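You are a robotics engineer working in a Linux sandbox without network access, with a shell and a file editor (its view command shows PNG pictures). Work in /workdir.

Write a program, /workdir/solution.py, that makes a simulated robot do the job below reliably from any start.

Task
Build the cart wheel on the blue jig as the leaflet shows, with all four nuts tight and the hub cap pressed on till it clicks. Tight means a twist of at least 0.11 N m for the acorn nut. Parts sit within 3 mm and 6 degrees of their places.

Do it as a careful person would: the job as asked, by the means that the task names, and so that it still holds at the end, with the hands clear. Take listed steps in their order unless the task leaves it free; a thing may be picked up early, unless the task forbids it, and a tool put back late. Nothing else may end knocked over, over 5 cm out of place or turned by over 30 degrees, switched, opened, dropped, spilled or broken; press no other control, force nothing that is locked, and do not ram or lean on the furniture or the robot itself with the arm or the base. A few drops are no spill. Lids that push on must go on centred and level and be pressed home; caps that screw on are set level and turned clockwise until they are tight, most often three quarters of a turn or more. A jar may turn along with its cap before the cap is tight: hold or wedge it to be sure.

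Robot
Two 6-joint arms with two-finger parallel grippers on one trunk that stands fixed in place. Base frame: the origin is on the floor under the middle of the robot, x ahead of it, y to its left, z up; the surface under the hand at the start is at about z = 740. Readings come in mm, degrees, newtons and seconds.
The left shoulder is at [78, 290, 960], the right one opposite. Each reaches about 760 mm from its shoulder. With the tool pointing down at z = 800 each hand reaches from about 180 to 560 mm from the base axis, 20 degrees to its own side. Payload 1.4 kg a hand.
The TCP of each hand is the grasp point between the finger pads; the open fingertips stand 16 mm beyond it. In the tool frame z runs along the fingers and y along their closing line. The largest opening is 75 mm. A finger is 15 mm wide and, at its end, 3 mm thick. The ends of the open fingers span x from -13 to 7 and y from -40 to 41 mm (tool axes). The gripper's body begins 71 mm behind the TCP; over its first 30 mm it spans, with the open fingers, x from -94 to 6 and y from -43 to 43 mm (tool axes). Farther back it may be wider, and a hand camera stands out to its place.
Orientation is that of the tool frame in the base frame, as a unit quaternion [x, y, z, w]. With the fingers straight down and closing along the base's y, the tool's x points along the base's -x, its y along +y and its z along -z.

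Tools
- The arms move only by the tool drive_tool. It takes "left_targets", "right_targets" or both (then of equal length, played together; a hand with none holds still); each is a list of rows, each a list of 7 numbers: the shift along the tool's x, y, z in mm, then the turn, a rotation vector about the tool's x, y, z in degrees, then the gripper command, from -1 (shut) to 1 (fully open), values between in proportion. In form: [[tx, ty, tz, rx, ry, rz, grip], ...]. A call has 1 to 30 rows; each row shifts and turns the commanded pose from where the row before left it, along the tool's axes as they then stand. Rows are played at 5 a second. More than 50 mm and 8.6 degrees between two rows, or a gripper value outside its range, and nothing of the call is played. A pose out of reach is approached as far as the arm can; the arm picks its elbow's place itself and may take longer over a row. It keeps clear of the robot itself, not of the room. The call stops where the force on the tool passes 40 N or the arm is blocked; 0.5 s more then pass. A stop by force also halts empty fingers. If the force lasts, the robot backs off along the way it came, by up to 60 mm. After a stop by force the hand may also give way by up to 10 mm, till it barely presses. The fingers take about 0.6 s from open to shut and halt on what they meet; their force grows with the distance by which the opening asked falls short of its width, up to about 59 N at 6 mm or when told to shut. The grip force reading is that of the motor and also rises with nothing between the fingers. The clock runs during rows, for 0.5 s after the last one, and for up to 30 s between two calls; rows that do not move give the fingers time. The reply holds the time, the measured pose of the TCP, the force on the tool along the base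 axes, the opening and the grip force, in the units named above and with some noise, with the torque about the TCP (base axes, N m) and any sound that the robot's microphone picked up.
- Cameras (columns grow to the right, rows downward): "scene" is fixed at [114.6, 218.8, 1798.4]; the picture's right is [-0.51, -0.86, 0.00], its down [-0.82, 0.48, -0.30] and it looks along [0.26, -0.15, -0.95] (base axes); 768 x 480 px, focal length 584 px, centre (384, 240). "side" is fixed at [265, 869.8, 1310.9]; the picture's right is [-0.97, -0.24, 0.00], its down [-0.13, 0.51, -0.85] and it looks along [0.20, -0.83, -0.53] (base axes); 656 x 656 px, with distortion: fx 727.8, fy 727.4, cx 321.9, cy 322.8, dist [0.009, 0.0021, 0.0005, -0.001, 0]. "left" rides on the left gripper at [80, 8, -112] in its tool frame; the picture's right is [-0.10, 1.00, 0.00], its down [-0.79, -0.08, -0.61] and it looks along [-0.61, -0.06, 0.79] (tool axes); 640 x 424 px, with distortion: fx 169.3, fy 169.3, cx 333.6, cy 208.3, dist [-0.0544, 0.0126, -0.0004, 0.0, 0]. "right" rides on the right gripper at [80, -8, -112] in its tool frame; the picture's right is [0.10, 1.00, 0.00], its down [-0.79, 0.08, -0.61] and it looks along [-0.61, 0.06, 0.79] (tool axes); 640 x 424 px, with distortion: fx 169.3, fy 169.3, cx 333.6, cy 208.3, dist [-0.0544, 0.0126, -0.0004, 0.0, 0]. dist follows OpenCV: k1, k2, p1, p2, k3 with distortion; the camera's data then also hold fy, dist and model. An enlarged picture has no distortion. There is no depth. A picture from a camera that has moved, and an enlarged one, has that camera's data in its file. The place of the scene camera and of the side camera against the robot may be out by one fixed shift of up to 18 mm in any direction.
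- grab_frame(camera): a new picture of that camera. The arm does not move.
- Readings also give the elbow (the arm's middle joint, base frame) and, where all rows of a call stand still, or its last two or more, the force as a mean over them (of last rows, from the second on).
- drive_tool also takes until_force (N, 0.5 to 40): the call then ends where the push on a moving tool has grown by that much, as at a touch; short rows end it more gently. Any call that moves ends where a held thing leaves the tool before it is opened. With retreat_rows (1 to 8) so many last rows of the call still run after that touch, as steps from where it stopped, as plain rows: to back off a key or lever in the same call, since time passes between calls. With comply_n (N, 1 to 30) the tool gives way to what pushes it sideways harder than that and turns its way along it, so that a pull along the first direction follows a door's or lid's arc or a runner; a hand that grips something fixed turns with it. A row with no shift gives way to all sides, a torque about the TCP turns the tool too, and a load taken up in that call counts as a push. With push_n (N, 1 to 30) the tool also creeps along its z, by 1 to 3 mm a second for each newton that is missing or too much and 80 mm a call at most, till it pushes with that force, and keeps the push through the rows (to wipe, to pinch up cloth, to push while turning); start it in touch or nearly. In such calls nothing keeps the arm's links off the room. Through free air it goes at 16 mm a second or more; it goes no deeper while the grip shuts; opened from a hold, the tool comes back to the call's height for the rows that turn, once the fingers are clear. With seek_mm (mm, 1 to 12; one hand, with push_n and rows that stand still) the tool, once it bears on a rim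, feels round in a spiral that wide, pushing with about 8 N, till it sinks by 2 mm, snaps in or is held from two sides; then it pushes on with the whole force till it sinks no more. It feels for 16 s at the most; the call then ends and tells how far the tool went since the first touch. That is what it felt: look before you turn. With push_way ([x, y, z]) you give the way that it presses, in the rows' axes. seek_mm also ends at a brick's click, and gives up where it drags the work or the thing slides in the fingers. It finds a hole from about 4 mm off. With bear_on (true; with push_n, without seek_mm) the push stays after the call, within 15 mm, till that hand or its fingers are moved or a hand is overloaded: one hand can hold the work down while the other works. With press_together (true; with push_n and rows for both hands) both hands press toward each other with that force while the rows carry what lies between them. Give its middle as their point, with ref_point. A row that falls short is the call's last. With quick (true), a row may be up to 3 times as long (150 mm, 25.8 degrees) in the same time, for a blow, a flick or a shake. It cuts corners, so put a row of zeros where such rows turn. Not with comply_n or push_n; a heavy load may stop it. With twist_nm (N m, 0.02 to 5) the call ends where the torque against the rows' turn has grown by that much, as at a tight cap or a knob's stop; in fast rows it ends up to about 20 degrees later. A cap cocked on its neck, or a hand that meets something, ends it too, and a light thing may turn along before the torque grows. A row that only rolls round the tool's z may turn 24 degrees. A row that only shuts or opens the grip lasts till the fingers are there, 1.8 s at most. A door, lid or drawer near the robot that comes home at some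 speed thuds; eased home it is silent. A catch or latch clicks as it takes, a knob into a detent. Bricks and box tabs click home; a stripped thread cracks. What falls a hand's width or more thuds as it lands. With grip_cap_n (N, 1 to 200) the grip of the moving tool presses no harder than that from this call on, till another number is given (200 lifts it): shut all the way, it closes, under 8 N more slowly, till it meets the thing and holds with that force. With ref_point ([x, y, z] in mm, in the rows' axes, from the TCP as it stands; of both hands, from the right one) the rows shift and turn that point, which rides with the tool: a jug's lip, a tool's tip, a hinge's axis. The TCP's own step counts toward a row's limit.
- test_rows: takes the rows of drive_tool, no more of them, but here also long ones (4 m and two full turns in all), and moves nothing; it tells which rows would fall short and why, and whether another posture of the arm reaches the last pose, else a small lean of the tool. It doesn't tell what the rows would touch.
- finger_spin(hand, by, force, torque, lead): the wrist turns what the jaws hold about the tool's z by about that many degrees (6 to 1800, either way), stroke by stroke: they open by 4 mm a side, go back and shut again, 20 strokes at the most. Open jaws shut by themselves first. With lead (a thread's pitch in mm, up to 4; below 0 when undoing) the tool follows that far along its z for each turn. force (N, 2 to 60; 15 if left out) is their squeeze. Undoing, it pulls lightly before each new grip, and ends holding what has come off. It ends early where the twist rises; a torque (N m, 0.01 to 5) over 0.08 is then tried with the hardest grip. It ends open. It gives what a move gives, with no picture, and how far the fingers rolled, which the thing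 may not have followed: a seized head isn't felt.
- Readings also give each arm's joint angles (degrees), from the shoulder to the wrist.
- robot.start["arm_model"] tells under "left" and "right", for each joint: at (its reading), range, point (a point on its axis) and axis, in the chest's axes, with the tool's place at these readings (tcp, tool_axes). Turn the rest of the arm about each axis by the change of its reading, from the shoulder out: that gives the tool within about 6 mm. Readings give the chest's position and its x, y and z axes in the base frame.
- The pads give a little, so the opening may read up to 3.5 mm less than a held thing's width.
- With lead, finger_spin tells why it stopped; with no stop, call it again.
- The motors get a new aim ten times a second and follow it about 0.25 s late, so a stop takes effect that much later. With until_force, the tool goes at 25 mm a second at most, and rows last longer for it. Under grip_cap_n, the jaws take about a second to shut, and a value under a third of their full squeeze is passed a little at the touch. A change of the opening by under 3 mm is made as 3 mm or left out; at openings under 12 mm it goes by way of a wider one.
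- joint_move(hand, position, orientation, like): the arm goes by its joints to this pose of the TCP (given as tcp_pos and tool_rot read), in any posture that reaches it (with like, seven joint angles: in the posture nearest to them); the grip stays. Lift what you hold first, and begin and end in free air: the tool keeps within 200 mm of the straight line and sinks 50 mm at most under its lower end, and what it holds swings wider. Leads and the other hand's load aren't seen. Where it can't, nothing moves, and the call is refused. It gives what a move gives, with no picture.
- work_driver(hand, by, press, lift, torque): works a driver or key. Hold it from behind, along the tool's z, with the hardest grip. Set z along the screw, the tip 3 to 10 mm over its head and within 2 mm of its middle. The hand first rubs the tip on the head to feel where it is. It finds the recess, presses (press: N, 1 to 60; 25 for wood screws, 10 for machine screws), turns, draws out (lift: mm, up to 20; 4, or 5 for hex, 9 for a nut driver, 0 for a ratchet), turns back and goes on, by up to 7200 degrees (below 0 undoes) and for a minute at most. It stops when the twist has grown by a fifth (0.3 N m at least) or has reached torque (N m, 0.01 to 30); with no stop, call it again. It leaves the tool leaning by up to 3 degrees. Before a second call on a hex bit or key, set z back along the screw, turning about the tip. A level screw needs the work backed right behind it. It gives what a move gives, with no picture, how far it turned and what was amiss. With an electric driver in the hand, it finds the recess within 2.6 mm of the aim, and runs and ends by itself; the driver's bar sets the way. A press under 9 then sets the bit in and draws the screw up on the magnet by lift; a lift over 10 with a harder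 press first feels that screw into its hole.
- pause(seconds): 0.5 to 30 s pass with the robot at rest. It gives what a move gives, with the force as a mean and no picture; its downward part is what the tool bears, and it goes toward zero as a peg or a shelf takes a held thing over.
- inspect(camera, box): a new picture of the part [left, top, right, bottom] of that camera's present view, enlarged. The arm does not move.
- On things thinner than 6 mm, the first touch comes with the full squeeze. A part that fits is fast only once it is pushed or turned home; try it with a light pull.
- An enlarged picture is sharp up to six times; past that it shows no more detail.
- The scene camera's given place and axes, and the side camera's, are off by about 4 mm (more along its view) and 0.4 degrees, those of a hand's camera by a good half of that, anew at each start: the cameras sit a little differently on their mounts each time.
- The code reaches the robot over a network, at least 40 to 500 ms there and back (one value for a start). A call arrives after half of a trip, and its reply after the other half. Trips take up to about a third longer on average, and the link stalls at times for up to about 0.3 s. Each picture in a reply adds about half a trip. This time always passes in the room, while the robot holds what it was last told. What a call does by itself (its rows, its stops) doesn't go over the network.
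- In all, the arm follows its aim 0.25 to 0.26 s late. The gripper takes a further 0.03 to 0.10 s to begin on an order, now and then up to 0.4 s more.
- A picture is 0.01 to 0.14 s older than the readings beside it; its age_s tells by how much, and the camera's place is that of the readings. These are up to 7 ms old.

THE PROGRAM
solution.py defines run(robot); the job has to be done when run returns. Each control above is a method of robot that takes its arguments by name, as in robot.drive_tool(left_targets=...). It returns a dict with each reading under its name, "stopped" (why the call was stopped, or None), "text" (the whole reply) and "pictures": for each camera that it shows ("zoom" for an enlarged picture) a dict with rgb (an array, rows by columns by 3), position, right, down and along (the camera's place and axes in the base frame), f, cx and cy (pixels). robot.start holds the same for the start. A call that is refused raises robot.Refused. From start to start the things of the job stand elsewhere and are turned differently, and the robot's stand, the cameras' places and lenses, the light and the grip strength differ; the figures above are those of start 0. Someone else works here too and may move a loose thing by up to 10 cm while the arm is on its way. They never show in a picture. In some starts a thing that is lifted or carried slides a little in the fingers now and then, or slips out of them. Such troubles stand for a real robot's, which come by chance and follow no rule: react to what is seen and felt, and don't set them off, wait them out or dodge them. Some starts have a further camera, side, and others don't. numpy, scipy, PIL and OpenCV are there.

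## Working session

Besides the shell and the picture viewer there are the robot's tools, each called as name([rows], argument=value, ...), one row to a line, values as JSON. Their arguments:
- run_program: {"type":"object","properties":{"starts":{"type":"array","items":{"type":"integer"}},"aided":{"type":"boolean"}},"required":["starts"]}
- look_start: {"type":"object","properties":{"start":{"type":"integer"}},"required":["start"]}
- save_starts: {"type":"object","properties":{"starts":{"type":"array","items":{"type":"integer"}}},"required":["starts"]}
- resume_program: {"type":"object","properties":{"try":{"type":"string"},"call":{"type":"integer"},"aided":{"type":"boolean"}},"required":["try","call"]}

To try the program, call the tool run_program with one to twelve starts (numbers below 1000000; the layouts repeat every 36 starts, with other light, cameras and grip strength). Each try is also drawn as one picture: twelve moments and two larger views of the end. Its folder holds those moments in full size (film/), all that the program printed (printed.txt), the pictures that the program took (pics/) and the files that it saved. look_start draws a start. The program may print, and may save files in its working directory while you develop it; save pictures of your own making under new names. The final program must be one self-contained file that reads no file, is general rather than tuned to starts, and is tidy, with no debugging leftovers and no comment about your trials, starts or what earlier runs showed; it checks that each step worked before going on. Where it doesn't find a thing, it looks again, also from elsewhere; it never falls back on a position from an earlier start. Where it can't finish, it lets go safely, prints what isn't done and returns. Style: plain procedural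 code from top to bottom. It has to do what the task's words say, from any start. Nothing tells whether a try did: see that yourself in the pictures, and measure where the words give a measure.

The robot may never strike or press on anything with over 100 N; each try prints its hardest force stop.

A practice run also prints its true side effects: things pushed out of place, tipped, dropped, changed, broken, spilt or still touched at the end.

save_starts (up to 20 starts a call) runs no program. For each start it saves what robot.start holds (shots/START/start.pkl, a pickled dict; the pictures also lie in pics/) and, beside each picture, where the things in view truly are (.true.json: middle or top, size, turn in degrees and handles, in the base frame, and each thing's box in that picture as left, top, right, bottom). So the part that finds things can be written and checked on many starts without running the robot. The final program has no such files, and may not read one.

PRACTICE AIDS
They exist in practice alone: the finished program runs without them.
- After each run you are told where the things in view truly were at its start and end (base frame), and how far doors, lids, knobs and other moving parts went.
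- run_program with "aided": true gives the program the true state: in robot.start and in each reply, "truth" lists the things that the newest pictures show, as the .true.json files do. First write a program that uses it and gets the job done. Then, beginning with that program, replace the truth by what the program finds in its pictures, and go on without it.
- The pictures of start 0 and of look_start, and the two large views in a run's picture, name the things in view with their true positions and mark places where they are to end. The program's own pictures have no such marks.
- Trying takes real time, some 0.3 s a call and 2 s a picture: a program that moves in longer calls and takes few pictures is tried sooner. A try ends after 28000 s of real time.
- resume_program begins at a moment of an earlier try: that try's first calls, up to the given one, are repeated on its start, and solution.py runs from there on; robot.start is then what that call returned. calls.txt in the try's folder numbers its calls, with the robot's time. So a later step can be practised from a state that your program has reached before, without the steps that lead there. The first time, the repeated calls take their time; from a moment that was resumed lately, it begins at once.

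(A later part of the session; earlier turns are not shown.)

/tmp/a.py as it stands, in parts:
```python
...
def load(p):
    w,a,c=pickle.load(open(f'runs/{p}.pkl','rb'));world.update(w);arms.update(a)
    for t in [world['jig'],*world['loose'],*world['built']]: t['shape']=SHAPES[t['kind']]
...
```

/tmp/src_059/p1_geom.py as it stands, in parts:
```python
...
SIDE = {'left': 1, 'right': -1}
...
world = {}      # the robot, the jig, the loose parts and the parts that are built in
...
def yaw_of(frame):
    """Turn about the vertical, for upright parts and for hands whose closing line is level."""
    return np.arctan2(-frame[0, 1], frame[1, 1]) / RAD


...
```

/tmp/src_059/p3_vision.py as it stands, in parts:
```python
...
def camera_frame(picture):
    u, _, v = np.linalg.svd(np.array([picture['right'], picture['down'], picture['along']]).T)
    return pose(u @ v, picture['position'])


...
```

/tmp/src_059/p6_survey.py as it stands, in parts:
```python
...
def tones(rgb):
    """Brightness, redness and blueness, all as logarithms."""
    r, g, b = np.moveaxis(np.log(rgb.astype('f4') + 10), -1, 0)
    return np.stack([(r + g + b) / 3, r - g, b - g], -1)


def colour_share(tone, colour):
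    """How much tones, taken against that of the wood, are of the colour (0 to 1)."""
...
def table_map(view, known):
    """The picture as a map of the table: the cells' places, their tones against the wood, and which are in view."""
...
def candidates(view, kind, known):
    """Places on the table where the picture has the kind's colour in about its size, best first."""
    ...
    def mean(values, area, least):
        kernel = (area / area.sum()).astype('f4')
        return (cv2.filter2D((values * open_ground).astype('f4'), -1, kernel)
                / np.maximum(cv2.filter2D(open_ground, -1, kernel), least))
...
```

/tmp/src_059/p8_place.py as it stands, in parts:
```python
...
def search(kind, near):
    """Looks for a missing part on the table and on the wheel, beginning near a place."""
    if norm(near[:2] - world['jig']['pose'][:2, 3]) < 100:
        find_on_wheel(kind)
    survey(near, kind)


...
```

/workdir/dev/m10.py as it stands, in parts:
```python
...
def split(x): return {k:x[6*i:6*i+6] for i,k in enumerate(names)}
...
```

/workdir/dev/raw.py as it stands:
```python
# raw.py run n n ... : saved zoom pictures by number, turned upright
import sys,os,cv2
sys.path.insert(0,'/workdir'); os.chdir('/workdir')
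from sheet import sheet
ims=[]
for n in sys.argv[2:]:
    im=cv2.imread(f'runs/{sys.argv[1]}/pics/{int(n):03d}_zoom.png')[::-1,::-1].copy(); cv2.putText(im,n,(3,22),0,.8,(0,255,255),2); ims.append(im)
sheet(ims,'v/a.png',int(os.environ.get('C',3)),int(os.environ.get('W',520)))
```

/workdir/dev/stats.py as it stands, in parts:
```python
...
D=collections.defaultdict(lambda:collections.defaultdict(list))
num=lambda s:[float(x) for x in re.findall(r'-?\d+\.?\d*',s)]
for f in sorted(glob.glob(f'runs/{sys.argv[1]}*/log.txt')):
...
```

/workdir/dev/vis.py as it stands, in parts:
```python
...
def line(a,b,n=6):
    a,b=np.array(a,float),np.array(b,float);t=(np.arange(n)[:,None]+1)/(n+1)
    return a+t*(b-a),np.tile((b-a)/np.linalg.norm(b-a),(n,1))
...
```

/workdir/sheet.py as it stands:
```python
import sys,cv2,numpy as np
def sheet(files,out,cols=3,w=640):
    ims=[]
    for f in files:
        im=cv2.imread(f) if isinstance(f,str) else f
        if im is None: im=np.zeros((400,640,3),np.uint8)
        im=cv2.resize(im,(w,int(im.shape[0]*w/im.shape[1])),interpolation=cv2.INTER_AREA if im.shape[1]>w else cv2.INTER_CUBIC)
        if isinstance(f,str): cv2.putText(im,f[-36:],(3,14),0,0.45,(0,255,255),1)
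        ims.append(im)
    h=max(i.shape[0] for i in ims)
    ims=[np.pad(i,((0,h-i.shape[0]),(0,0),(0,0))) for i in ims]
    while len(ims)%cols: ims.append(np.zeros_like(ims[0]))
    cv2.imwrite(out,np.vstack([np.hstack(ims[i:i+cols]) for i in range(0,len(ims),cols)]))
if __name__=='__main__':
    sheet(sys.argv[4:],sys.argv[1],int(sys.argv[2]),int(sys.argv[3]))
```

View /workdir/v/a.png

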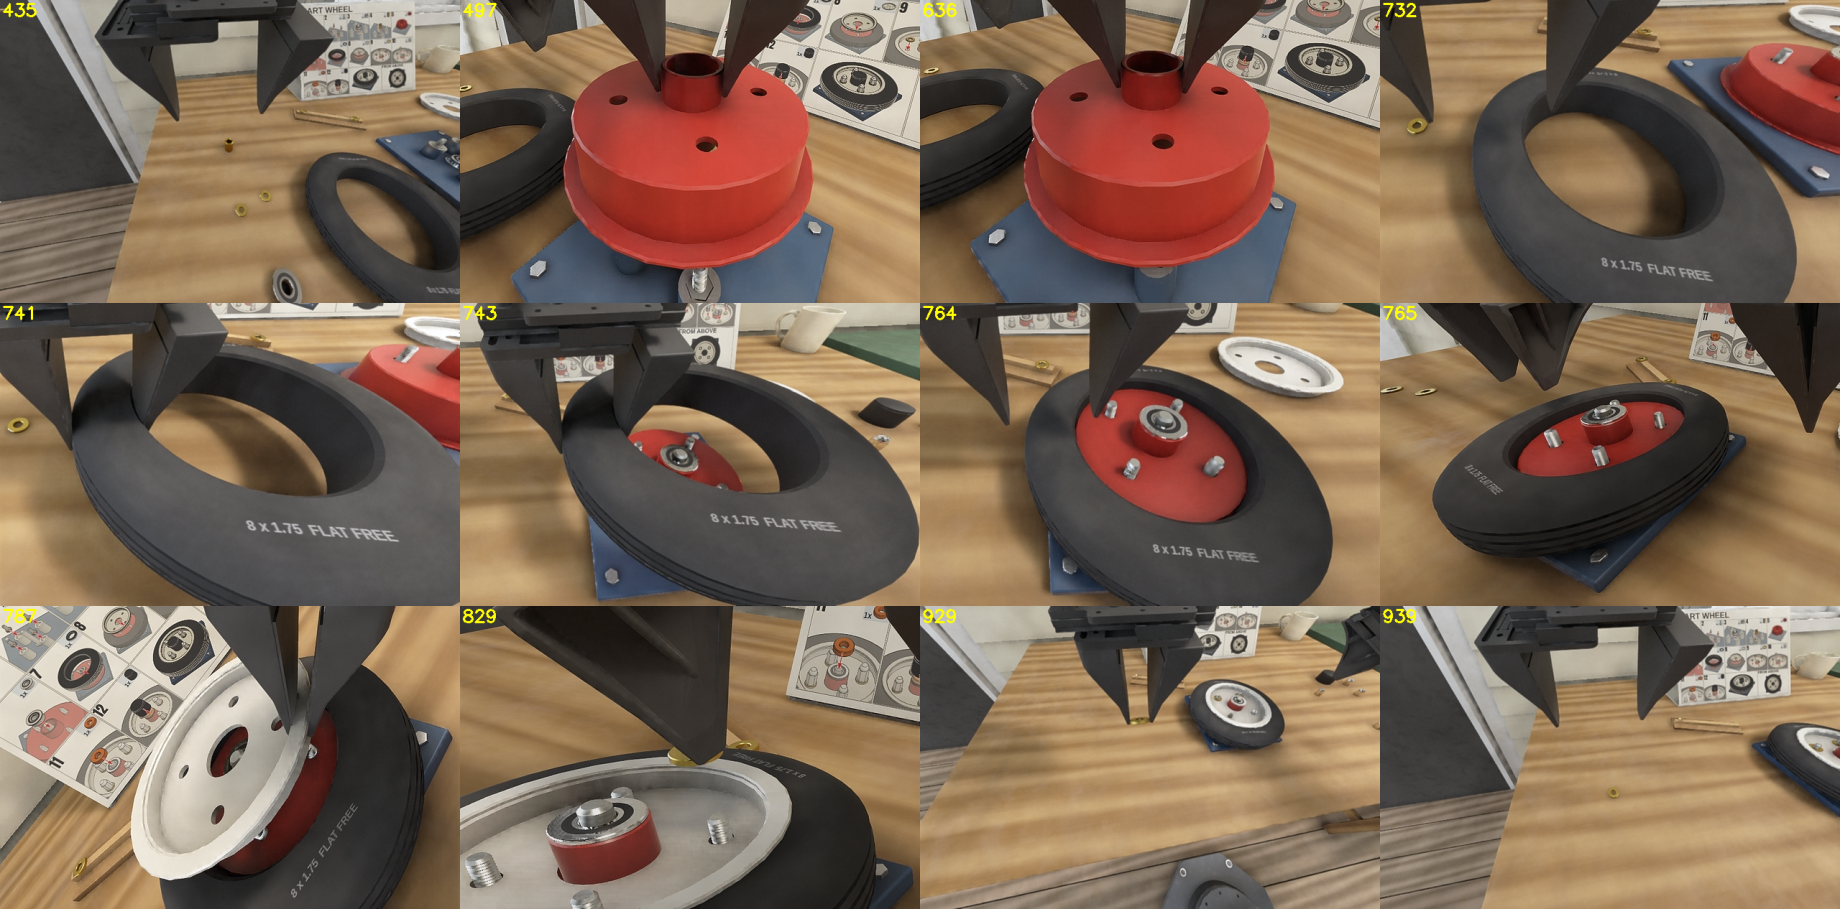

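```bash
cd /workdir; C=3 W=600 python dev/raw.py 060_start33 913 916 918 927 910 911; grep -n "" runs/060_start33/calls.txt | sed -n '850,880p' | cut -c1-120
```

```text
850:850 987.0 s inspect
851:851 987.0 s inspect
852:852 988.9 s drive_tool
853:853 990.2 s drive_tool
854:854 992.2 s drive_tool
855:855 992.2 s inspect
856:856 992.3 s inspect
857:857 998.2 s drive_tool
858:858 998.2 s inspect
859:859 1000.3 s drive_tool
860:860 1001.2 s drive_tool
861:861 1001.3 s inspect
862:862 1002.7 s drive_tool
863:863 1002.8 s inspect
864:864 1003.8 s drive_tool
865:865 1004.8 s drive_tool
866:866 1005.8 s drive_tool
867:867 1006.8 s drive_tool
868:868 1007.7 s drive_tool
869:869 1008.7 s drive_tool
870:870 1011.5 s drive_tool
871:871 1013.2 s drive_tool
872:872 1013.3 s inspect
873:873 1018.1 s drive_tool
874:874 1018.1 s inspect
875:875 1022.5 s drive_tool
876:876 1024.0 s drive_tool
877:877 1025.8 s drive_tool
878:878 1027.6 s drive_tool
879:879 1029.1 s drive_tool
880:880 1030.5 s drive_tool
```

View /workdir/v/a.png

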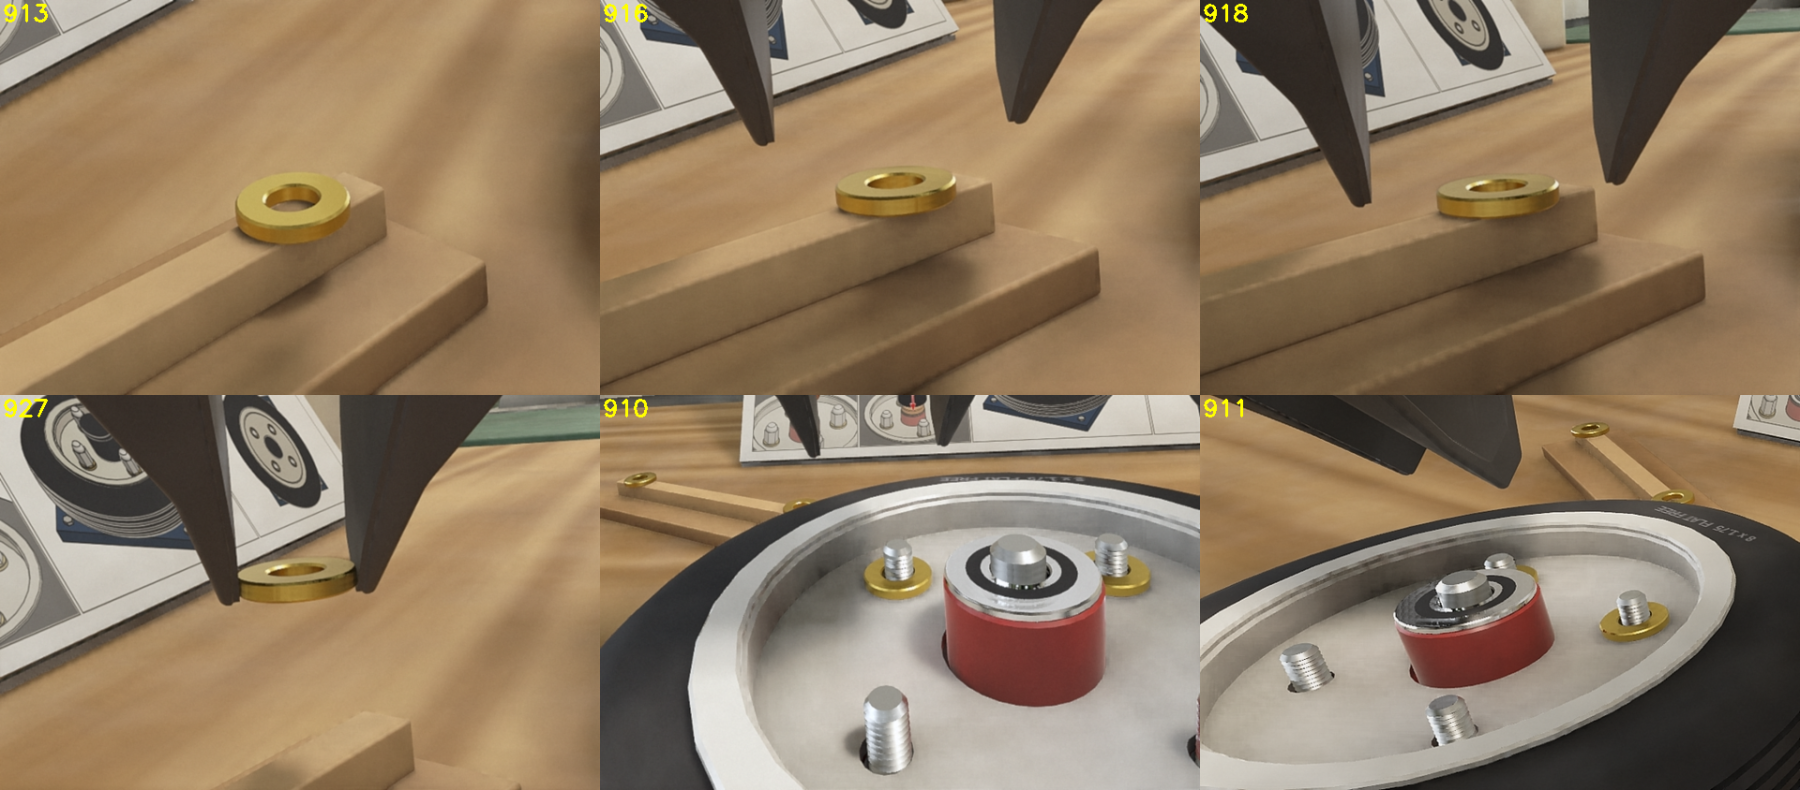

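```bash
cd /workdir; python - <<'E'
import json,cv2,numpy as np
from sheet import sheet
ims=[]
for n in (186,910,911,913,916,918,927,929,939,973,975,977):
    d=json.load(open(f'runs/060_start33/pics/{n}_zoom.json')); im=cv2.imread(f'runs/060_start33/pics/{n}_zoom.png')
    R=np.array([d['right'],d['down'],d['along']])
    X,Y=np.meshgrid(np.arange(780,600,-.5),np.arange(290,50,-.5),indexing='ij')
    P=np.stack([X,Y,np.full_like(X,757)],-1)-d['position']; s=P@R.T
    u=(s[...,:2]/np.maximum(s[...,2:],1)*d['f']+[d['cx'],d['cy']]).astype('f4')
    o=cv2.remap(im,u[...,0],u[...,1],cv2.INTER_LINEAR); 
    for x in range(600,781,20): cv2.line(o,(0,(780-x)*2),(480,(780-x)*2),(255,255,255),1)
    for y in range(50,291,40): cv2.line(o,((290-y)*2,0),((290-y)*2,360),(255,255,255),1)
    cv2.putText(o,f"{n} {np.round(d['position'])}",(3,16),0,.55,(0,255,255),2); ims.append(o)
sheet(ims,'v/a.png',4,480)
E
```

```text
(no output)
```

View /workdir/v/a.png

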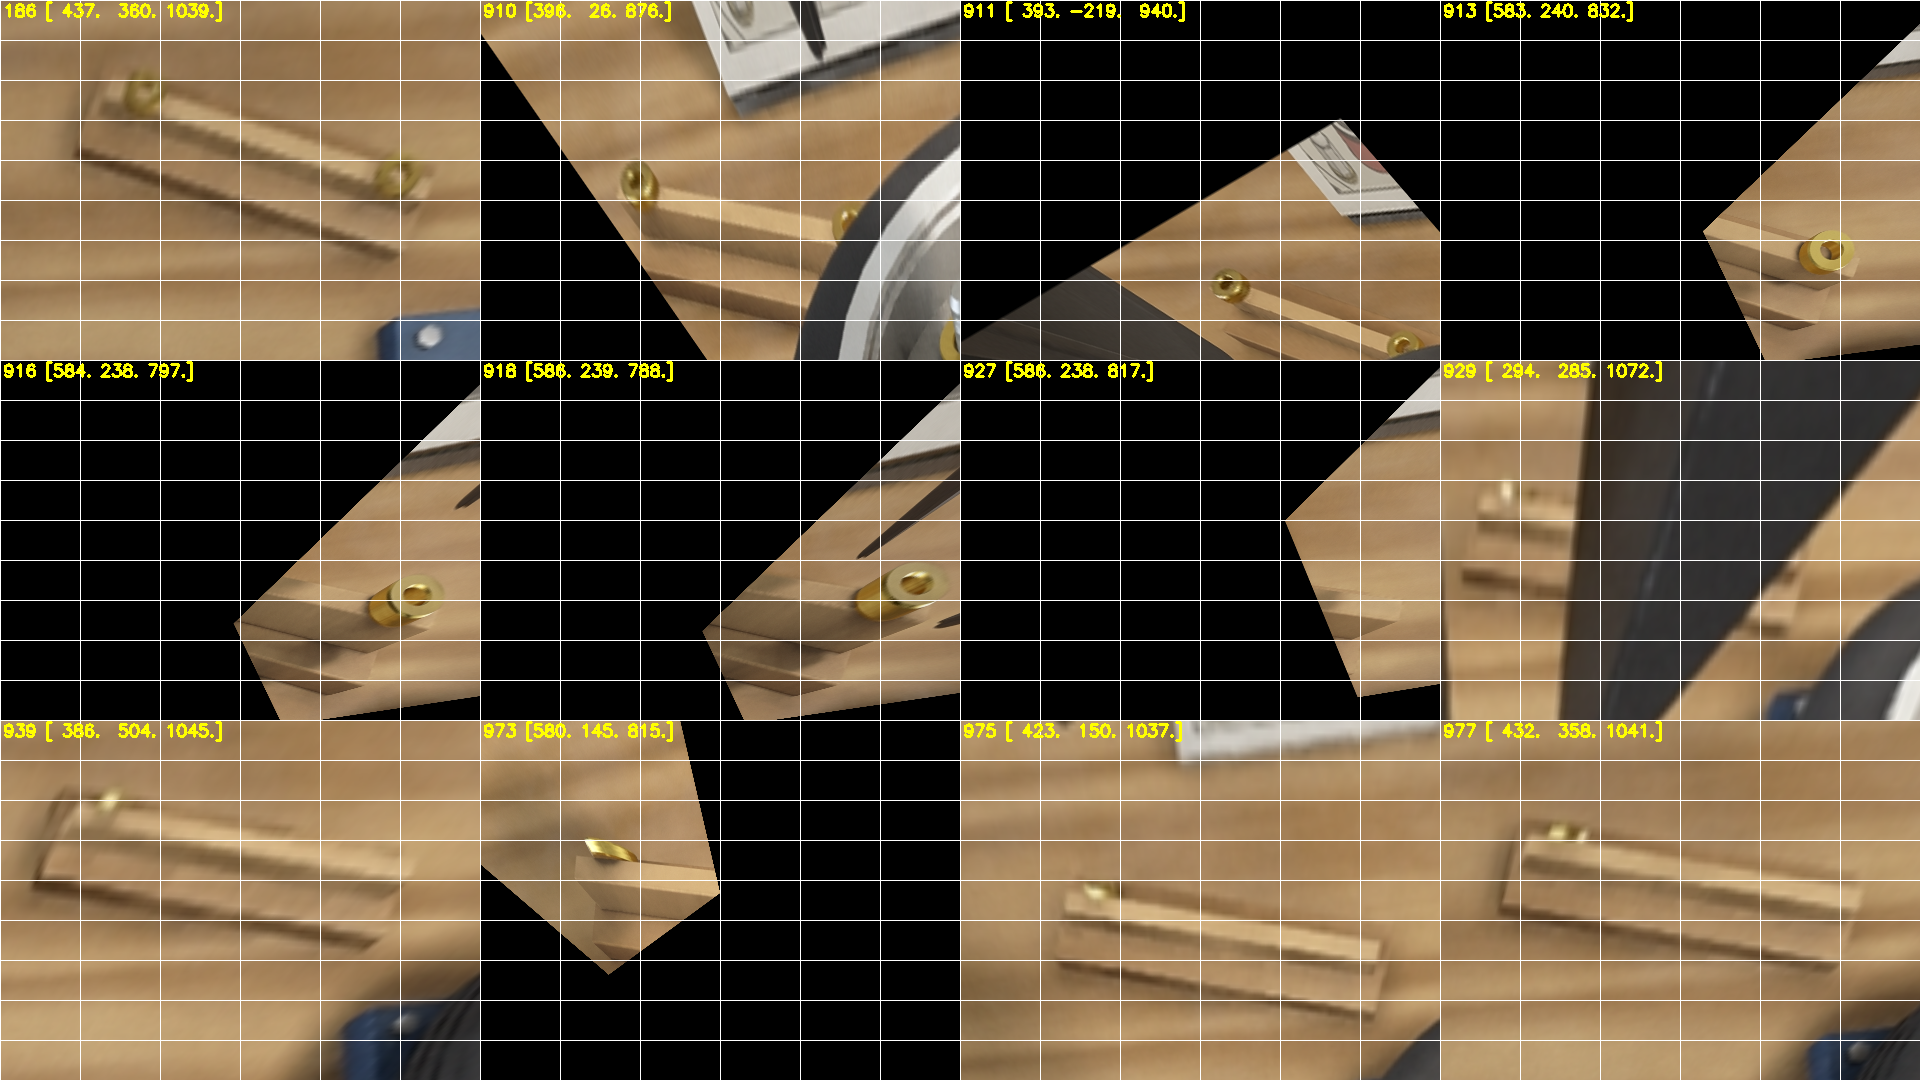

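```bash
cd /workdir; ls shots | tr '\n' ' '; python - <<'E'
import glob,json,numpy as np,cv2
d=json.load(open(sorted(glob.glob('runs/060_start34/pics/*scene.json'))[0])); print(d)
R=np.array([d['right'],d['down'],d['along']]); 
u=np.array([487*768/640,(694-600)*768/640]); ray=np.r_[(u-[d['cx'],d['cy']])/d['f'],1]@R; P=np.array(d['position'])+ray*(758-d['position'][2])/ray[2]; print(P)
out=[]
for f in sorted(glob.glob(f'runs/060_start34/pics/*_zoom.json'),key=lambda f:int(f.split('/')[-1].split('_')[0])):
    d=json.load(open(f)); n=int(f.split('/')[-1].split('_')[0])
    R=np.array([d['right'],d['down'],d['along']]); s=R@(np.array(P)-d['position'])
    if s[2]>0 and (55<n<220 or n>1640) and d['position'][1]<0 and d['position'][2]>960:
        u=s[:2]/s[2]*d['f']+[d['cx'],d['cy']]
        if 0<u[0]<640 and 0<u[1]<424: print(n,round(d['f']),u.round().tolist(),np.round(d['position']).tolist())
E
```

```text
0 1 10 11 12 13 14 15 16 17 18 19 2 3 4 5 6 7 8 9 {'position': [217.3, 16.1, 1833.9], 'right': [0.0308, -0.9995, 0.0], 'down': [-0.9744, -0.0301, -0.2228], 'along': [0.2227, 0.0069, -0.9749], 'f': 589.9, 'cx': 384.0, 'cy': 240.0, 'age_s': 0.082}
[ 731.85299324 -362.5057981   758.        ]
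83 221 [263.0, 316.0] [326.0, -238.0, 1068.0]
117 221 [350.0, 318.0] [325.0, -431.0, 1068.0]
135 221 [176.0, 295.0] [312.0, -56.0, 1062.0]
140 221 [342.0, 226.0] [430.0, -390.0, 1044.0]
144 221 [215.0, 220.0] [428.0, -176.0, 1040.0]
149 221 [307.0, 355.0] [253.0, -340.0, 1077.0]
154 221 [206.0, 356.0] [253.0, -113.0, 1076.0]
159 221 [405.0, 273.0] [380.0, -530.0, 1054.0]
165 221 [125.0, 198.0] [399.0, -26.0, 1025.0]
1642 221 [407.0, 280.0] [373.0, -535.0, 1049.0]
1659 221 [129.0, 198.0] [394.0, -28.0, 1021.0]
1665 221 [178.0, 310.0] [318.0, -57.0, 1061.0]
1672 221 [219.0, 223.0] [428.0, -180.0, 1038.0]
1674 221 [213.0, 357.0] [251.0, -115.0, 1075.0]
1678 221 [260.0, 318.0] [326.0, -236.0, 1065.0]
1684 221 [306.0, 356.0] [253.0, -342.0, 1075.0]
1686 221 [343.0, 229.0] [430.0, -393.0, 1036.0]
1690 221 [350.0, 324.0] [323.0, -433.0, 1064.0]
1694 221 [407.0, 278.0] [375.0, -535.0, 1051.0]
1711 221 [127.0, 198.0] [396.0, -28.0, 1023.0]
1718 221 [178.0, 308.0] [319.0, -58.0, 1061.0]
1725 221 [220.0, 225.0] [427.0, -182.0, 1038.0]
1727 221 [213.0, 359.0] [251.0, -117.0, 1074.0]
1731 221 [259.0, 317.0] [327.0, -234.0, 1064.0]
1737 221 [309.0, 356.0] [255.0, -342.0, 1076.0]
1739 221 [342.0, 230.0] [430.0, -392.0, 1036.0]
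1744 221 [349.0, 324.0] [324.0, -432.0, 1065.0]
1748 221 [406.0, 279.0] [376.0, -533.0, 1050.0]
```

```bash
cd /workdir; cat >> dev/off.py <<'E'
import json
def rawview(run,n,hand,width=75):
    d=json.load(open(f'runs/{run}/pics/{n:03d}_zoom.json'));eye=camera_frame(d);s=SIDE[hand]
    mount=camera_frame(dict(position=[80,8*s,-112],right=[-.1*s,1,0],down=[-.79,-.08*s,-.61],along=[-.61,-.06*s,.79]))
    return dict(hand=hand,pose=eye@inv(mount),mount=mount,width=width,slopes={},rgb=cv2.imread(f'runs/{run}/pics/{n:03d}_zoom.png')[...,::-1].copy(),f=d['f'],centre=np.array([d['cx'],d['cy']])-.5,call=n)
E
python - <<'E'
exec(open('dev/off.py').read())
world.update(rail=None,loose=[],built=[])
ims=[]
for n in (140,144,1686):
    v=rawview('060_start34',n,'right')
    print(n,candidates(v,'cap',[]))
    g,t,o=table_map(v,[])
    ims.append(v['rgb'][::-1,::-1,::-1].copy())
    im=np.stack([colour_share(t,'dark'),colour_share(t,'wood'),o],-1)[::-1,::-1]; ims.append((255*im).astype('u1'))
sheet(ims,'v/a.png',2,640)
E
ls runs/060_start34/pics | sort -n | awk -F_ '(($1>=135 && $1<=150)||($1>=1680&&$1<=1696)) && /png/{printf $1" "} END{print ""}'
```

```text
140 []
144 []
1686 []
135 137 140 142 144 147 149 1680 1682 1684 1686 1688 1690 1692 1694 
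```

View /workdir/v/a.png

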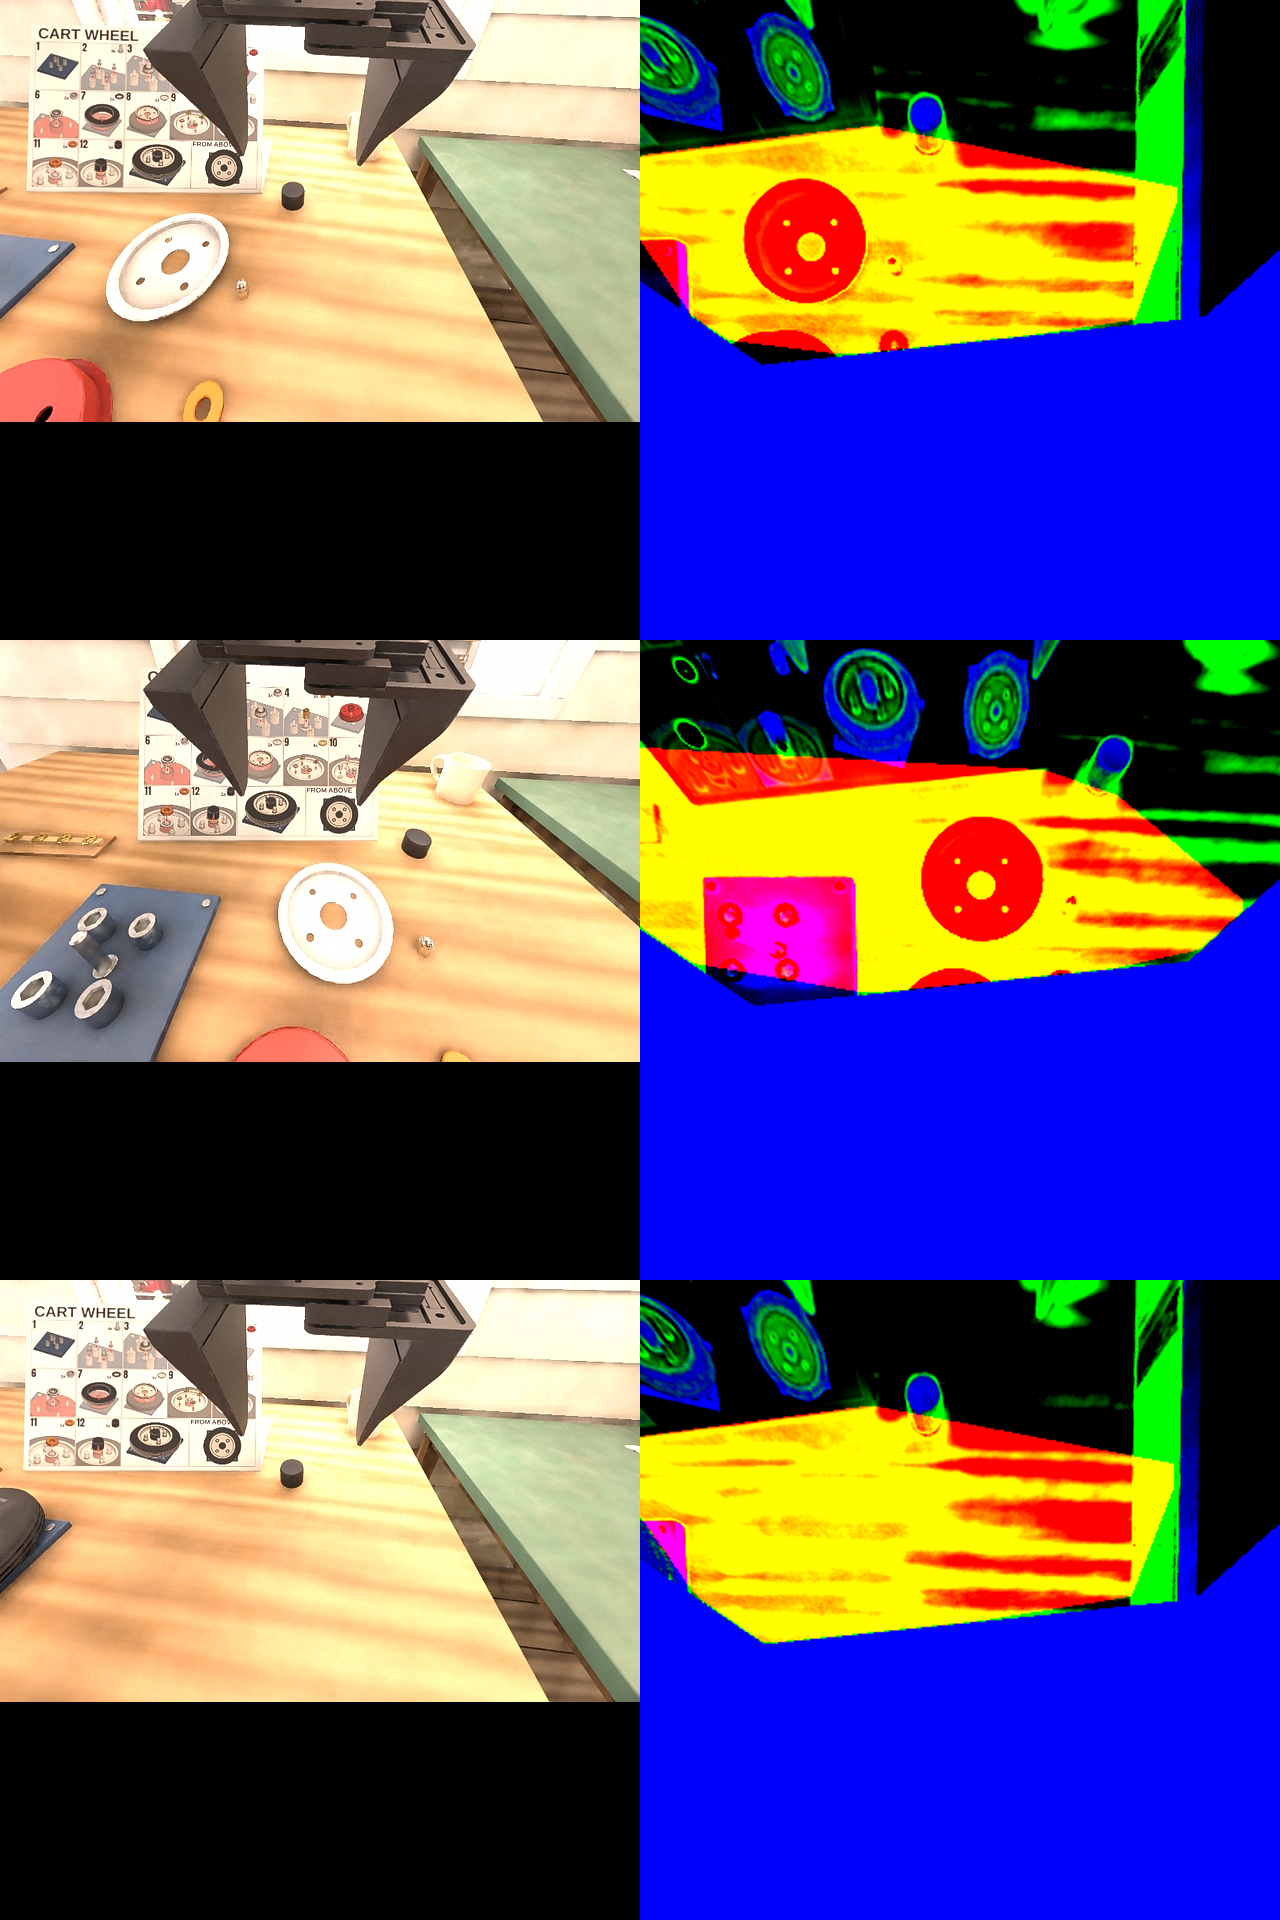

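```bash
cd /workdir; cat dev/wstat.py; echo ------; cat dev/scans.py; echo ------; cat /tmp/ed.py; ls runs | cut -c1-3 | uniq -c | tail -14 | tr '\n' ' '; grep -n "grasp washer" -A12 runs/058_start126/log.txt | sed 's/  */ /g' | cut -c1-170 | grep -v "grasp washer" | head -40
```

```text
import sys,re,glob,collections
kind=sys.argv[1]; rows=[]
for f in sorted(sum((glob.glob(f'runs/{p}_start*/log.txt') for p in sys.argv[2:]),[])):
    t=open(f).read()
    for m in re.finditer(r"STEP (\d+) \('%s'.*?(?=STEP|\Z)"%kind,t,re.S):
        s=m.group(0); g=re.findall(r"grasp %s \(.*?, '(\w+)', (?:np\.\w+\()?([-\d.]+)\)?, (\d+)"%kind,s)
        if not g: continue
        first=g[min(1,len(g)-1)]
        rows.append((int(first[2]),f.split('/')[1],int(m.group(1)),first[0][0],round(float(first[1])),'flat' if 'landed' in s else '',s.count(' enter '),s.count(' lead '),s.count('closed'),s.count('UNSURE'),'FAIL' if 'TROUBLE' in s else 'PB' if 'PUT BACK' in s else ''))
by=collections.defaultdict(list)
for r in rows: by[(r[0],r[5])].append(r)
for k in sorted(by):
    R=by[k];print(k,len(R),'enter',[r[6] for r in R],'lead',[r[7] for r in R],'closes',[r[8] for r in R if r[8]!=1],[(r[1],r[2],r[-1]) for r in R if r[-1]])
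------
exec(open('dev/off.py').read())
import json
def scans(run):
    run='runs/'+run;R=records(run,'fit');fs=sorted(glob.glob(run+'/pics/*_zoom.png'),key=lambda f:int(f.split('/')[-1].split('_')[0]))
    used={v['n']:(r,v) for r in R for v in r['views']};out=[]
    end=pickle.load(open(run+'/state_0.pkl','rb'))[2];beg=pickle.load(open(run+'/state_cal.pkl','rb'))[2]
    for n in range(1,max(used)):
        if n not in used and n+1 in used and beg<used[n+1][1]['call']<=end:
            r,v=used[n+1];j=json.load(open(fs[n-1][:-3]+'json'));v=dict(v,rgb=cv2.imread(fs[n-1])[...,::-1].copy(),slopes={},f=j['f'],centre=np.array([j['cx'],j['cy']])-.5)
            V,T=revive(r);out.append((v,T[1:]))
    return out
if __name__=='__main__':
    ims=[]
    for run in sys.argv[1:]:
      for v,T in scans(run):
        if v['hand']=='right' and len(ims)<4*(1+sys.argv[1:].index(run)):
            im=v['rgb'][...,::-1].copy()
            for p in candidates(v,'nut',T): cv2.circle(im,tuple(int(x) for x in pixels(v,apply(inv(eye_of(v)),p))),12,(255,0,255),1)
            ims.append(im[::-1,::-1].copy());cv2.putText(ims[-1],f"{run} {v['call']}",(3,16),0,.55,(0,255,255),1)
    sheet(ims,'v/a.png',2,640)
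------
def sub(f,a,b):
    s=open(f).read(); assert s.count(a)==1,(f,a,s.count(a)); open(f,'w').write(s.replace(a,b))
def between(f,a,b,new):
    s=open(f).read(); i=s.index(a); j=s.index(b,i) if b else len(s); open(f,'w').write(s[:i]+new+s[j:])
      1 047       1 048       1 049       1 050       1 051      12 052       6 053       1 054       1 055       1 056       1 057      12 058      12 059       4 060 72-[96|145s] washers [array([618., 192., 757.]), array([599., 273., 757.]), array([608., 232., 757.]), array([625., 152., 757.])]
73-[96|145s] CHECKPOINT 0 real 242 cpu 31
74-[96|145s] STEP 0 ('bolt', (28.28, -28.28))
75-[96|145s] grasp bolt (np.float64(-2.4765665134778816), 'right', np.int64(50), 30, 0)
76-[98|155s] find_again bolt 0.79 84 [ 4.13 11.31 4.67 0.11 -0.27 -5.02]
77-[98|155s] grasp bolt (np.float64(-2.4112527342978303), 'right', np.int64(45), 30, 0)
78-[100|159s] find_again bolt 0.84 99 [ 0.27 -0.16 0.04 0.28 -0.22 2.09]
79-[103|162s] find_again bolt 0.92 105 [-0.24 -1.53 -1.35 0.35 -0.42 -0.26]
80-[105|164s] at grasp [ 0.14 -0.06 -0.28]
81-[106|166s] closed 6.10 [ 0.01 0.01 -0.35] [-1.4 0.6 0. ]
82-[108|168s] in hand 6.10 0.86 63 [-0.18 -0.4 -0.24 0.78 -0.45 -0.54] [-0.6 -0.5 -2.3]
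83-[112|176s] sight 168 [('jig', 0.92, 273), ('bol', 0.84, 85)] [ 0.49 0.93 -0.6 0.37 -0.23 -0.04] [-2.42 -0.37 -2.88] [-4.46 0.64 -4.3 ]
--
345-[542|781s] find_again washer 0.90 68 [ 6.57 -3.06 -4.34 -0.04 -0.12 0. ]
347-[545|785s] find_again washer 0.89 70 [ 0.04 -0.53 1.11 0.15 0.06 -0. ]
348-[547|787s] find_again washer 0.90 72 [-0.55 1.01 -0.22 0.15 0.06 -0. ]
349-[553|794s] at grasp [ 0.7 -1.21 1.67]
350-[554|797s] closed 16.80 [ 0.7 -1.22 1.67] [ 0.5 -0.3 0.8]
351-[556|799s] in hand 16.80 0.91 53 [ 0.63 -0.88 0.82 0.03 0.08 0. ] [ 0.6 -0.1 -2.7]
352-[560|809s] sight 378 [('upp', 0.7, 216), ('whi', 0.92, 182), ('was', 0.92, 39)] [-0.12 0.14 0.03 -0. -0.02 -0. ] [ 0.1 -0.31 0.51] [-0.58 0.67 -0.66]
353-[563|812s] sight 380 [('upp', 0.75, 229), ('whi', 0.74, 238), ('was', 0.92, 37)] [-0.11 0.12 0. 0.55 0.41 0.01] [ 0.57 -0.03 0.3 ] [ 0.25 0.47 -0.15]
354-[564|814s] line 1 7.27 [-0.83 0.15 1.27 0. 0.22 0. ]
355-[566|814s] sight 382 [('upp', 0.81, 229), ('whi', 0.75, 237), ('was', 0.95, 38)] [-0.13 0.15 0.14 -0.1 -0.09 -0. ] [0.75 0.24 0.23] [0.52 0.65 0.05]
356-[568|817s] line 2 7.44 [-0.52 0.22 1.44 -1.68 0.22 -0.01]
357-[570|817s] sight 384 [('upp', 0.82, 229), ('whi', 0.81, 238), ('was', 0.91, 39)] [ 0. -0.02 -0. -0.1 -0.09 -0. ] [0.06 0.01 0.05] [0.58 0.08 0.36]
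358-[570|817s] line 0 7.37 [-0.5 0.2 1.37 -1.64 0.11 -0.01]
--
368-[583|837s] find_again washer 0.88 68 [ 6.91 -3.48 -3.78 0.06 -0.03 0. ]
370-[587|842s] find_again washer 0.83 70 [-0.46 -0.32 0.79 0.14 0.11 -0. ]
371-[591|846s] find_again washer 0.77 70 [ 0.07 0.15 0.62 0.13 0.04 -0. ]
372-[597|854s] at grasp [-0.02 -0.11 1.76]
373-[598|856s] closed 17.00 [-0.16 -0.04 1.61] [-1.6 -0.8 0.3]
374-[600|858s] in hand 17.00 0.81 58 [-0.05 -0.01 -0.3 -0.08 -0.07 -0. ] [ 0.1 0.5 -2.7]
375-[603|863s] sight 397 [('upp', 0.71, 194), ('whi', 0.95, 224), ('was', 0.93, 42)] [-0.06 0.05 0.08 -0.15 -0.13 -0.01] [-0.83 0.17 -0.06] [-0.04 -0.79 -0.12]
376-[606|866s] sight 399 [('upp', 0.75, 206), ('whi', 0.9, 265), ('was', 0.79, 42)] [-0.42 0.52 0.33 -0.28 -0.22 -0.01] [1.19 0.01 0.42] [ 0.03 -0.22 -0.2 ]
377-[609|870s] line 3 7.36 [ 0.66 -0.56 1.36 -0.99 -1.12 0. ]
378-[611|870s] sight 401 [('upp', 0.69, 209), ('whi', 0.92, 237), ('was', 0.83, 42)] [-0.11 0.13 -0.08 0.65 0.51 0.02] [0.27 0.01 0.42] [-0.41 -0.45 -0.27]
379-[611|870s] line 0 6.77 [ 0.68 -0.63 0.77 -0.6 -0.28 -0. ]
380-[614|873s] sight 403 [('upp', 0.69, 213), ('whi', 0.81, 284), ('was', 0.9, 31)] [ 0.11 -0.14 -0.07 0.31 0.23 0.01] [-0.72 -0.3 -0.48] [-0.66 -0.24 0.41]
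381-[614|873s] enter [-0.24 -0.01 6.73 0.41 1.18 1.34] [-1.9 1. 1.8]
```

```bash
cd /workdir; cat > dev/ridge.py <<'E'
# ridge.py prefix... : on-ridge washer grasps: angle to the rail, nudges, miss, result
import sys,re,glob,pickle,numpy as np
exec(open('dev/off.py').read())
num=lambda s:np.array([float(x) for x in re.findall(r'-?\d+\.?\d*',s)])
rows=[]
for f in sorted(sum((glob.glob(f'runs/{p}_start*/log.txt') for p in sys.argv[1:]),[])):
    try: w=pickle.load(open(f[:-7]+'state_0.pkl','rb'))[0]
    except Exception: continue
    ry_=yaw_of(w['rail']); L=open(f).read().split('\n'); g=None
    for i,l in enumerate(L):
        m=re.search(r"grasp washer \(np.float64\(([-\d.]+)\), '(\w+)', (?:np\.\w+\()?([-\d.]+)\)?, (\d+)",l)
        if m: g=m
        if 'at grasp' in l and 'find_again washer' in L[i-1]:
            c=lambda l:int(l[1:l.index('|')])
            mi=num(l.split('at grasp')[1]); cl=num(L[i+1].split('closed')[1]) if 'closed' in L[i+1] else np.zeros(7); ih=num(L[i+2].split('in hand')[1]) if 'in hand' in L[i+2] else np.zeros(9)
            rows.append((round(abs(float(g.group(3))-ry_)),f.split('/')[1],int(g.group(4)),c(l)-c(L[i-1]),mi,cl[0],ih[1],ih[3:8]))
import collections
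print(collections.Counter(r[0] for r in rows))
for a in sorted({r[0] for r in rows}):
    R=[r for r in rows if r[0]==a]; M=np.array([r[4] for r in R]); H=np.array([r[7] for r in R])
    print(a,len(R),'nudges',np.bincount([r[3] for r in R]),'miss',M.mean(0),M.std(0),'z range',M[:,2].min(),M[:,2].max(),'hand',H.mean(0),H.std(0))
for r in rows:
    if r[0]<=45 or abs(r[4][2]-2.1)>1.1 or r[6]<.6: print(*r)
E
python dev/ridge.py 052 053 058 | cut -c1-200
```

```text
Counter({60: 43, 65: 28, 55: 9, 70: 5, 50: 4, 40: 3, 45: 2})
40 3 nudges [0 1 1 0 0 0 1] miss [-0.09 -0.37  2.06] [0.33 0.47 0.07] z range 1.96 2.11 hand [ 0.01  0.01 -0.39  0.06  0.14] [0.51 0.59 0.69 0.24 0.24]
45 2 nudges [1 0 0 0 0 0 1] miss [-0.16  0.59  1.84] [0.65 0.55 0.33] z range 1.51 2.17 hand [ 0.85 -1.34 -0.1   1.61  0.85] [1.1  1.2  0.08 1.28 1.35]
50 4 nudges [0 0 0 1 0 0 3] miss [ 0.76 -0.32  1.94] [1.12 0.61 0.15] z range 1.76 2.11 hand [-0.04  0.06  0.06  0.22  0.51] [0.36 0.57 0.38 0.85 0.51]
55 9 nudges [0 0 2 2 1 1 3] miss [0.3  0.12 1.82] [0.33 0.42 0.5 ] z range 1.09 2.65 hand [ 0.58 -0.74  0.61  0.25 -0.29] [0.79 1.77 1.07 0.52 0.44]
60 43 nudges [ 5  5  3  4  2  0 24] miss [0.36 0.01 1.94] [0.63 0.68 0.66] z range 0.73 4.57 hand [ 0.26 -0.42  0.55 -0.04 -0.09] [0.58 0.77 0.76 0.43 0.28]
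65 28 nudges [ 1  2  4  0  4  3 14] miss [ 0.16 -0.05  1.75] [0.56 0.56 0.43] z range 0.79 2.65 hand [ 0.27 -0.31  0.57 -0.12 -0.17] [0.49 0.63 0.71 0.3  0.25]
70 5 nudges [0 0 1 1 0 0 3] miss [0.53 0.02 1.7 ] [0.21 0.31 0.31] z range 1.34 2.19 hand [ 0.06 -0.17  0.54 -0.16 -0.09] [0.12 0.35 0.52 0.17 0.07]
60 052_start42 48 6 [-0.54 -0.56  0.73] 16.8 0.82 [ 0.66 -1.12  0.62 -0.05 -0.01]
45 052_start44 42 0 [-0.81  1.14  2.17] 18.1 0.83 [-0.25 -0.14 -0.02  0.33 -0.51]
65 052_start45 42 6 [-0.16 -0.41  0.79] 17.0 0.83 [-0.2   0.13  1.17  0.02  0.07]
45 052_start52 54 6 [0.49 0.04 1.51] 18.1 0.75 [ 1.96 -2.54 -0.17  2.9   2.2 ]
40 052_start52 48 1 [ 0.15 -0.91  2.11] 18.1 0.98 [-0.5   0.61 -1.32 -0.11 -0.06]
40 052_start52 48 6 [-0.55 -0.44  2.1 ] 18.1 0.96 [ 0.71 -0.79 -0.19 -0.11 -0.  ]
40 052_start52 54 2 [0.14 0.24 1.96] 18.1 0.79 [-0.18  0.21  0.34  0.39  0.48]
60 052_start53 18 6 [1.17 2.06 4.57] 17.0 0.95 [ 0.21 -0.44  0.17 -0.41 -0.16]
60 058_start108 36 0 [-0.25 -0.11  1.87] 0.0 0.0 [0. 0. 0. 0. 0.]
60 058_start125 18 6 [ 1.06 -1.84  3.53] 16.7 0.0 [0. 0. 0. 0. 0.]
```

```bash
cd /workdir; python - <<'E'
exec(open('dev/off.py').read())
seen={}
for run in sorted(glob.glob('runs/*_start*')):
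    s=int(run.split('start')[1].split('_')[0])
    for h in SIDE:
        f=f'{run}/pics/000_{h}.png'
        if os.path.exists(f) and (s,h) not in seen:
            rgb=cv2.imread(f)[...,::-1]; t=tones(rgb[::4,::4]).reshape(-1,3); warm=(t[:,1]>.08)&(t[:,1]<.45)&(t[:,2]<-.15)
            px=rgb[::4,::4].reshape(-1,3)[warm]; seen[s,h]=(*np.percentile(px,75,axis=0),(px[:,0]>=250).mean().round(2),warm.mean().round(2))
A=sorted(seen.items(),key=lambda kv:kv[1][1])
print(len(A)); [print(k,np.array(v)) for k,v in A[:5]+A[-12:]]
V=np.array([v for k,v in A]); print(np.percentile(np.log(V[:,0]/V[:,1]),[0,5,50,95,100]),np.percentile(np.log(V[:,2]/V[:,1]),[0,5,50,95,100]))
E
```

```text
132
(90, 'left') [115.    96.    71.     0.     0.33]
(115, 'left') [131.   103.    75.     0.     0.19]
(118, 'left') [125.   106.    74.     0.     0.22]
(39, 'right') [130.   109.    81.     0.     0.22]
(8, 'left') [141.   114.    87.     0.     0.23]
(10, 'right') [213.   169.   124.     0.01   0.22]
(11, 'left') [201.5  169.   130.     0.06   0.32]
(10, 'left') [211.   171.   128.     0.02   0.25]
(4, 'left') [206.   171.   131.     0.02   0.35]
(6, 'left') [209.75 173.   130.     0.05   0.26]
(2, 'right') [212.   175.   134.     0.08   0.43]
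(48, 'left') [219.   175.   129.     0.     0.17]
(80, 'left') [218.   179.   134.     0.04   0.24]
(41, 'right') [218.   184.   132.     0.1    0.46]
(24, 'right') [231.   190.   140.     0.14   0.2 ]
(1, 'right') [230.   193.   144.     0.07   0.25]
(34, 'right') [246.   193.   148.     0.21   0.41]
[0.14 0.16 0.2  0.25 0.29] [-0.36 -0.32 -0.29 -0.25 -0.22]
```

```bash
cd /workdir; sed -i "s/    world.update(w); res=\[\]/    world.update(w); res=[]; w['jig']['shape']=SHAPES['jig']/; s/mp.Pool(4)/mp.Pool(2)/" dev/expose.py; time python dev/expose.py 052 058
```

```text
85 cand/view 22.5 {'tyre': '0', 'red r': '0', 'white': '0', 'cap': '0', 'seal': '0', 'lower': '0', 'upper': '0', 'space': '0', 'washe': '2', 'nut': '0', 'bolt': '0'} 24
0 cand/view 22.9 {'tyre': '0', 'red r': '0', 'white': '0', 'cap': '0', 'seal': '0', 'lower': '0', 'upper': '0', 'space': '0', 'washe': '0', 'nut': '0', 'bolt': '0'} 24
195 cand/view 21.9 {'tyre': '0', 'red r': '0', 'white': '0', 'cap': '0', 'seal': '19', 'lower': '0', 'upper': '0', 'space': '0', 'washe': '0', 'nut': '1', 'bolt': '1'} 24
215 cand/view 20.7 {'tyre': '0', 'red r': '0', 'white': '4', 'cap': '4', 'seal': '24', 'lower': '1', 'upper': '0', 'space': '0', 'washe': '0', 'nut': '8', 'bolt': '8'} 24
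235 cand/view 18.1 {'tyre': '0', 'red r': '0', 'white': '9', 'cap': '9', 'seal': '23', 'lower': '3', 'upper': '0', 'space': '0', 'washe': '24', 'nut': '23', 'bolt': '40'} 24
real	2m26.641s
user	4m28.444s
sys	0m15.002s
```

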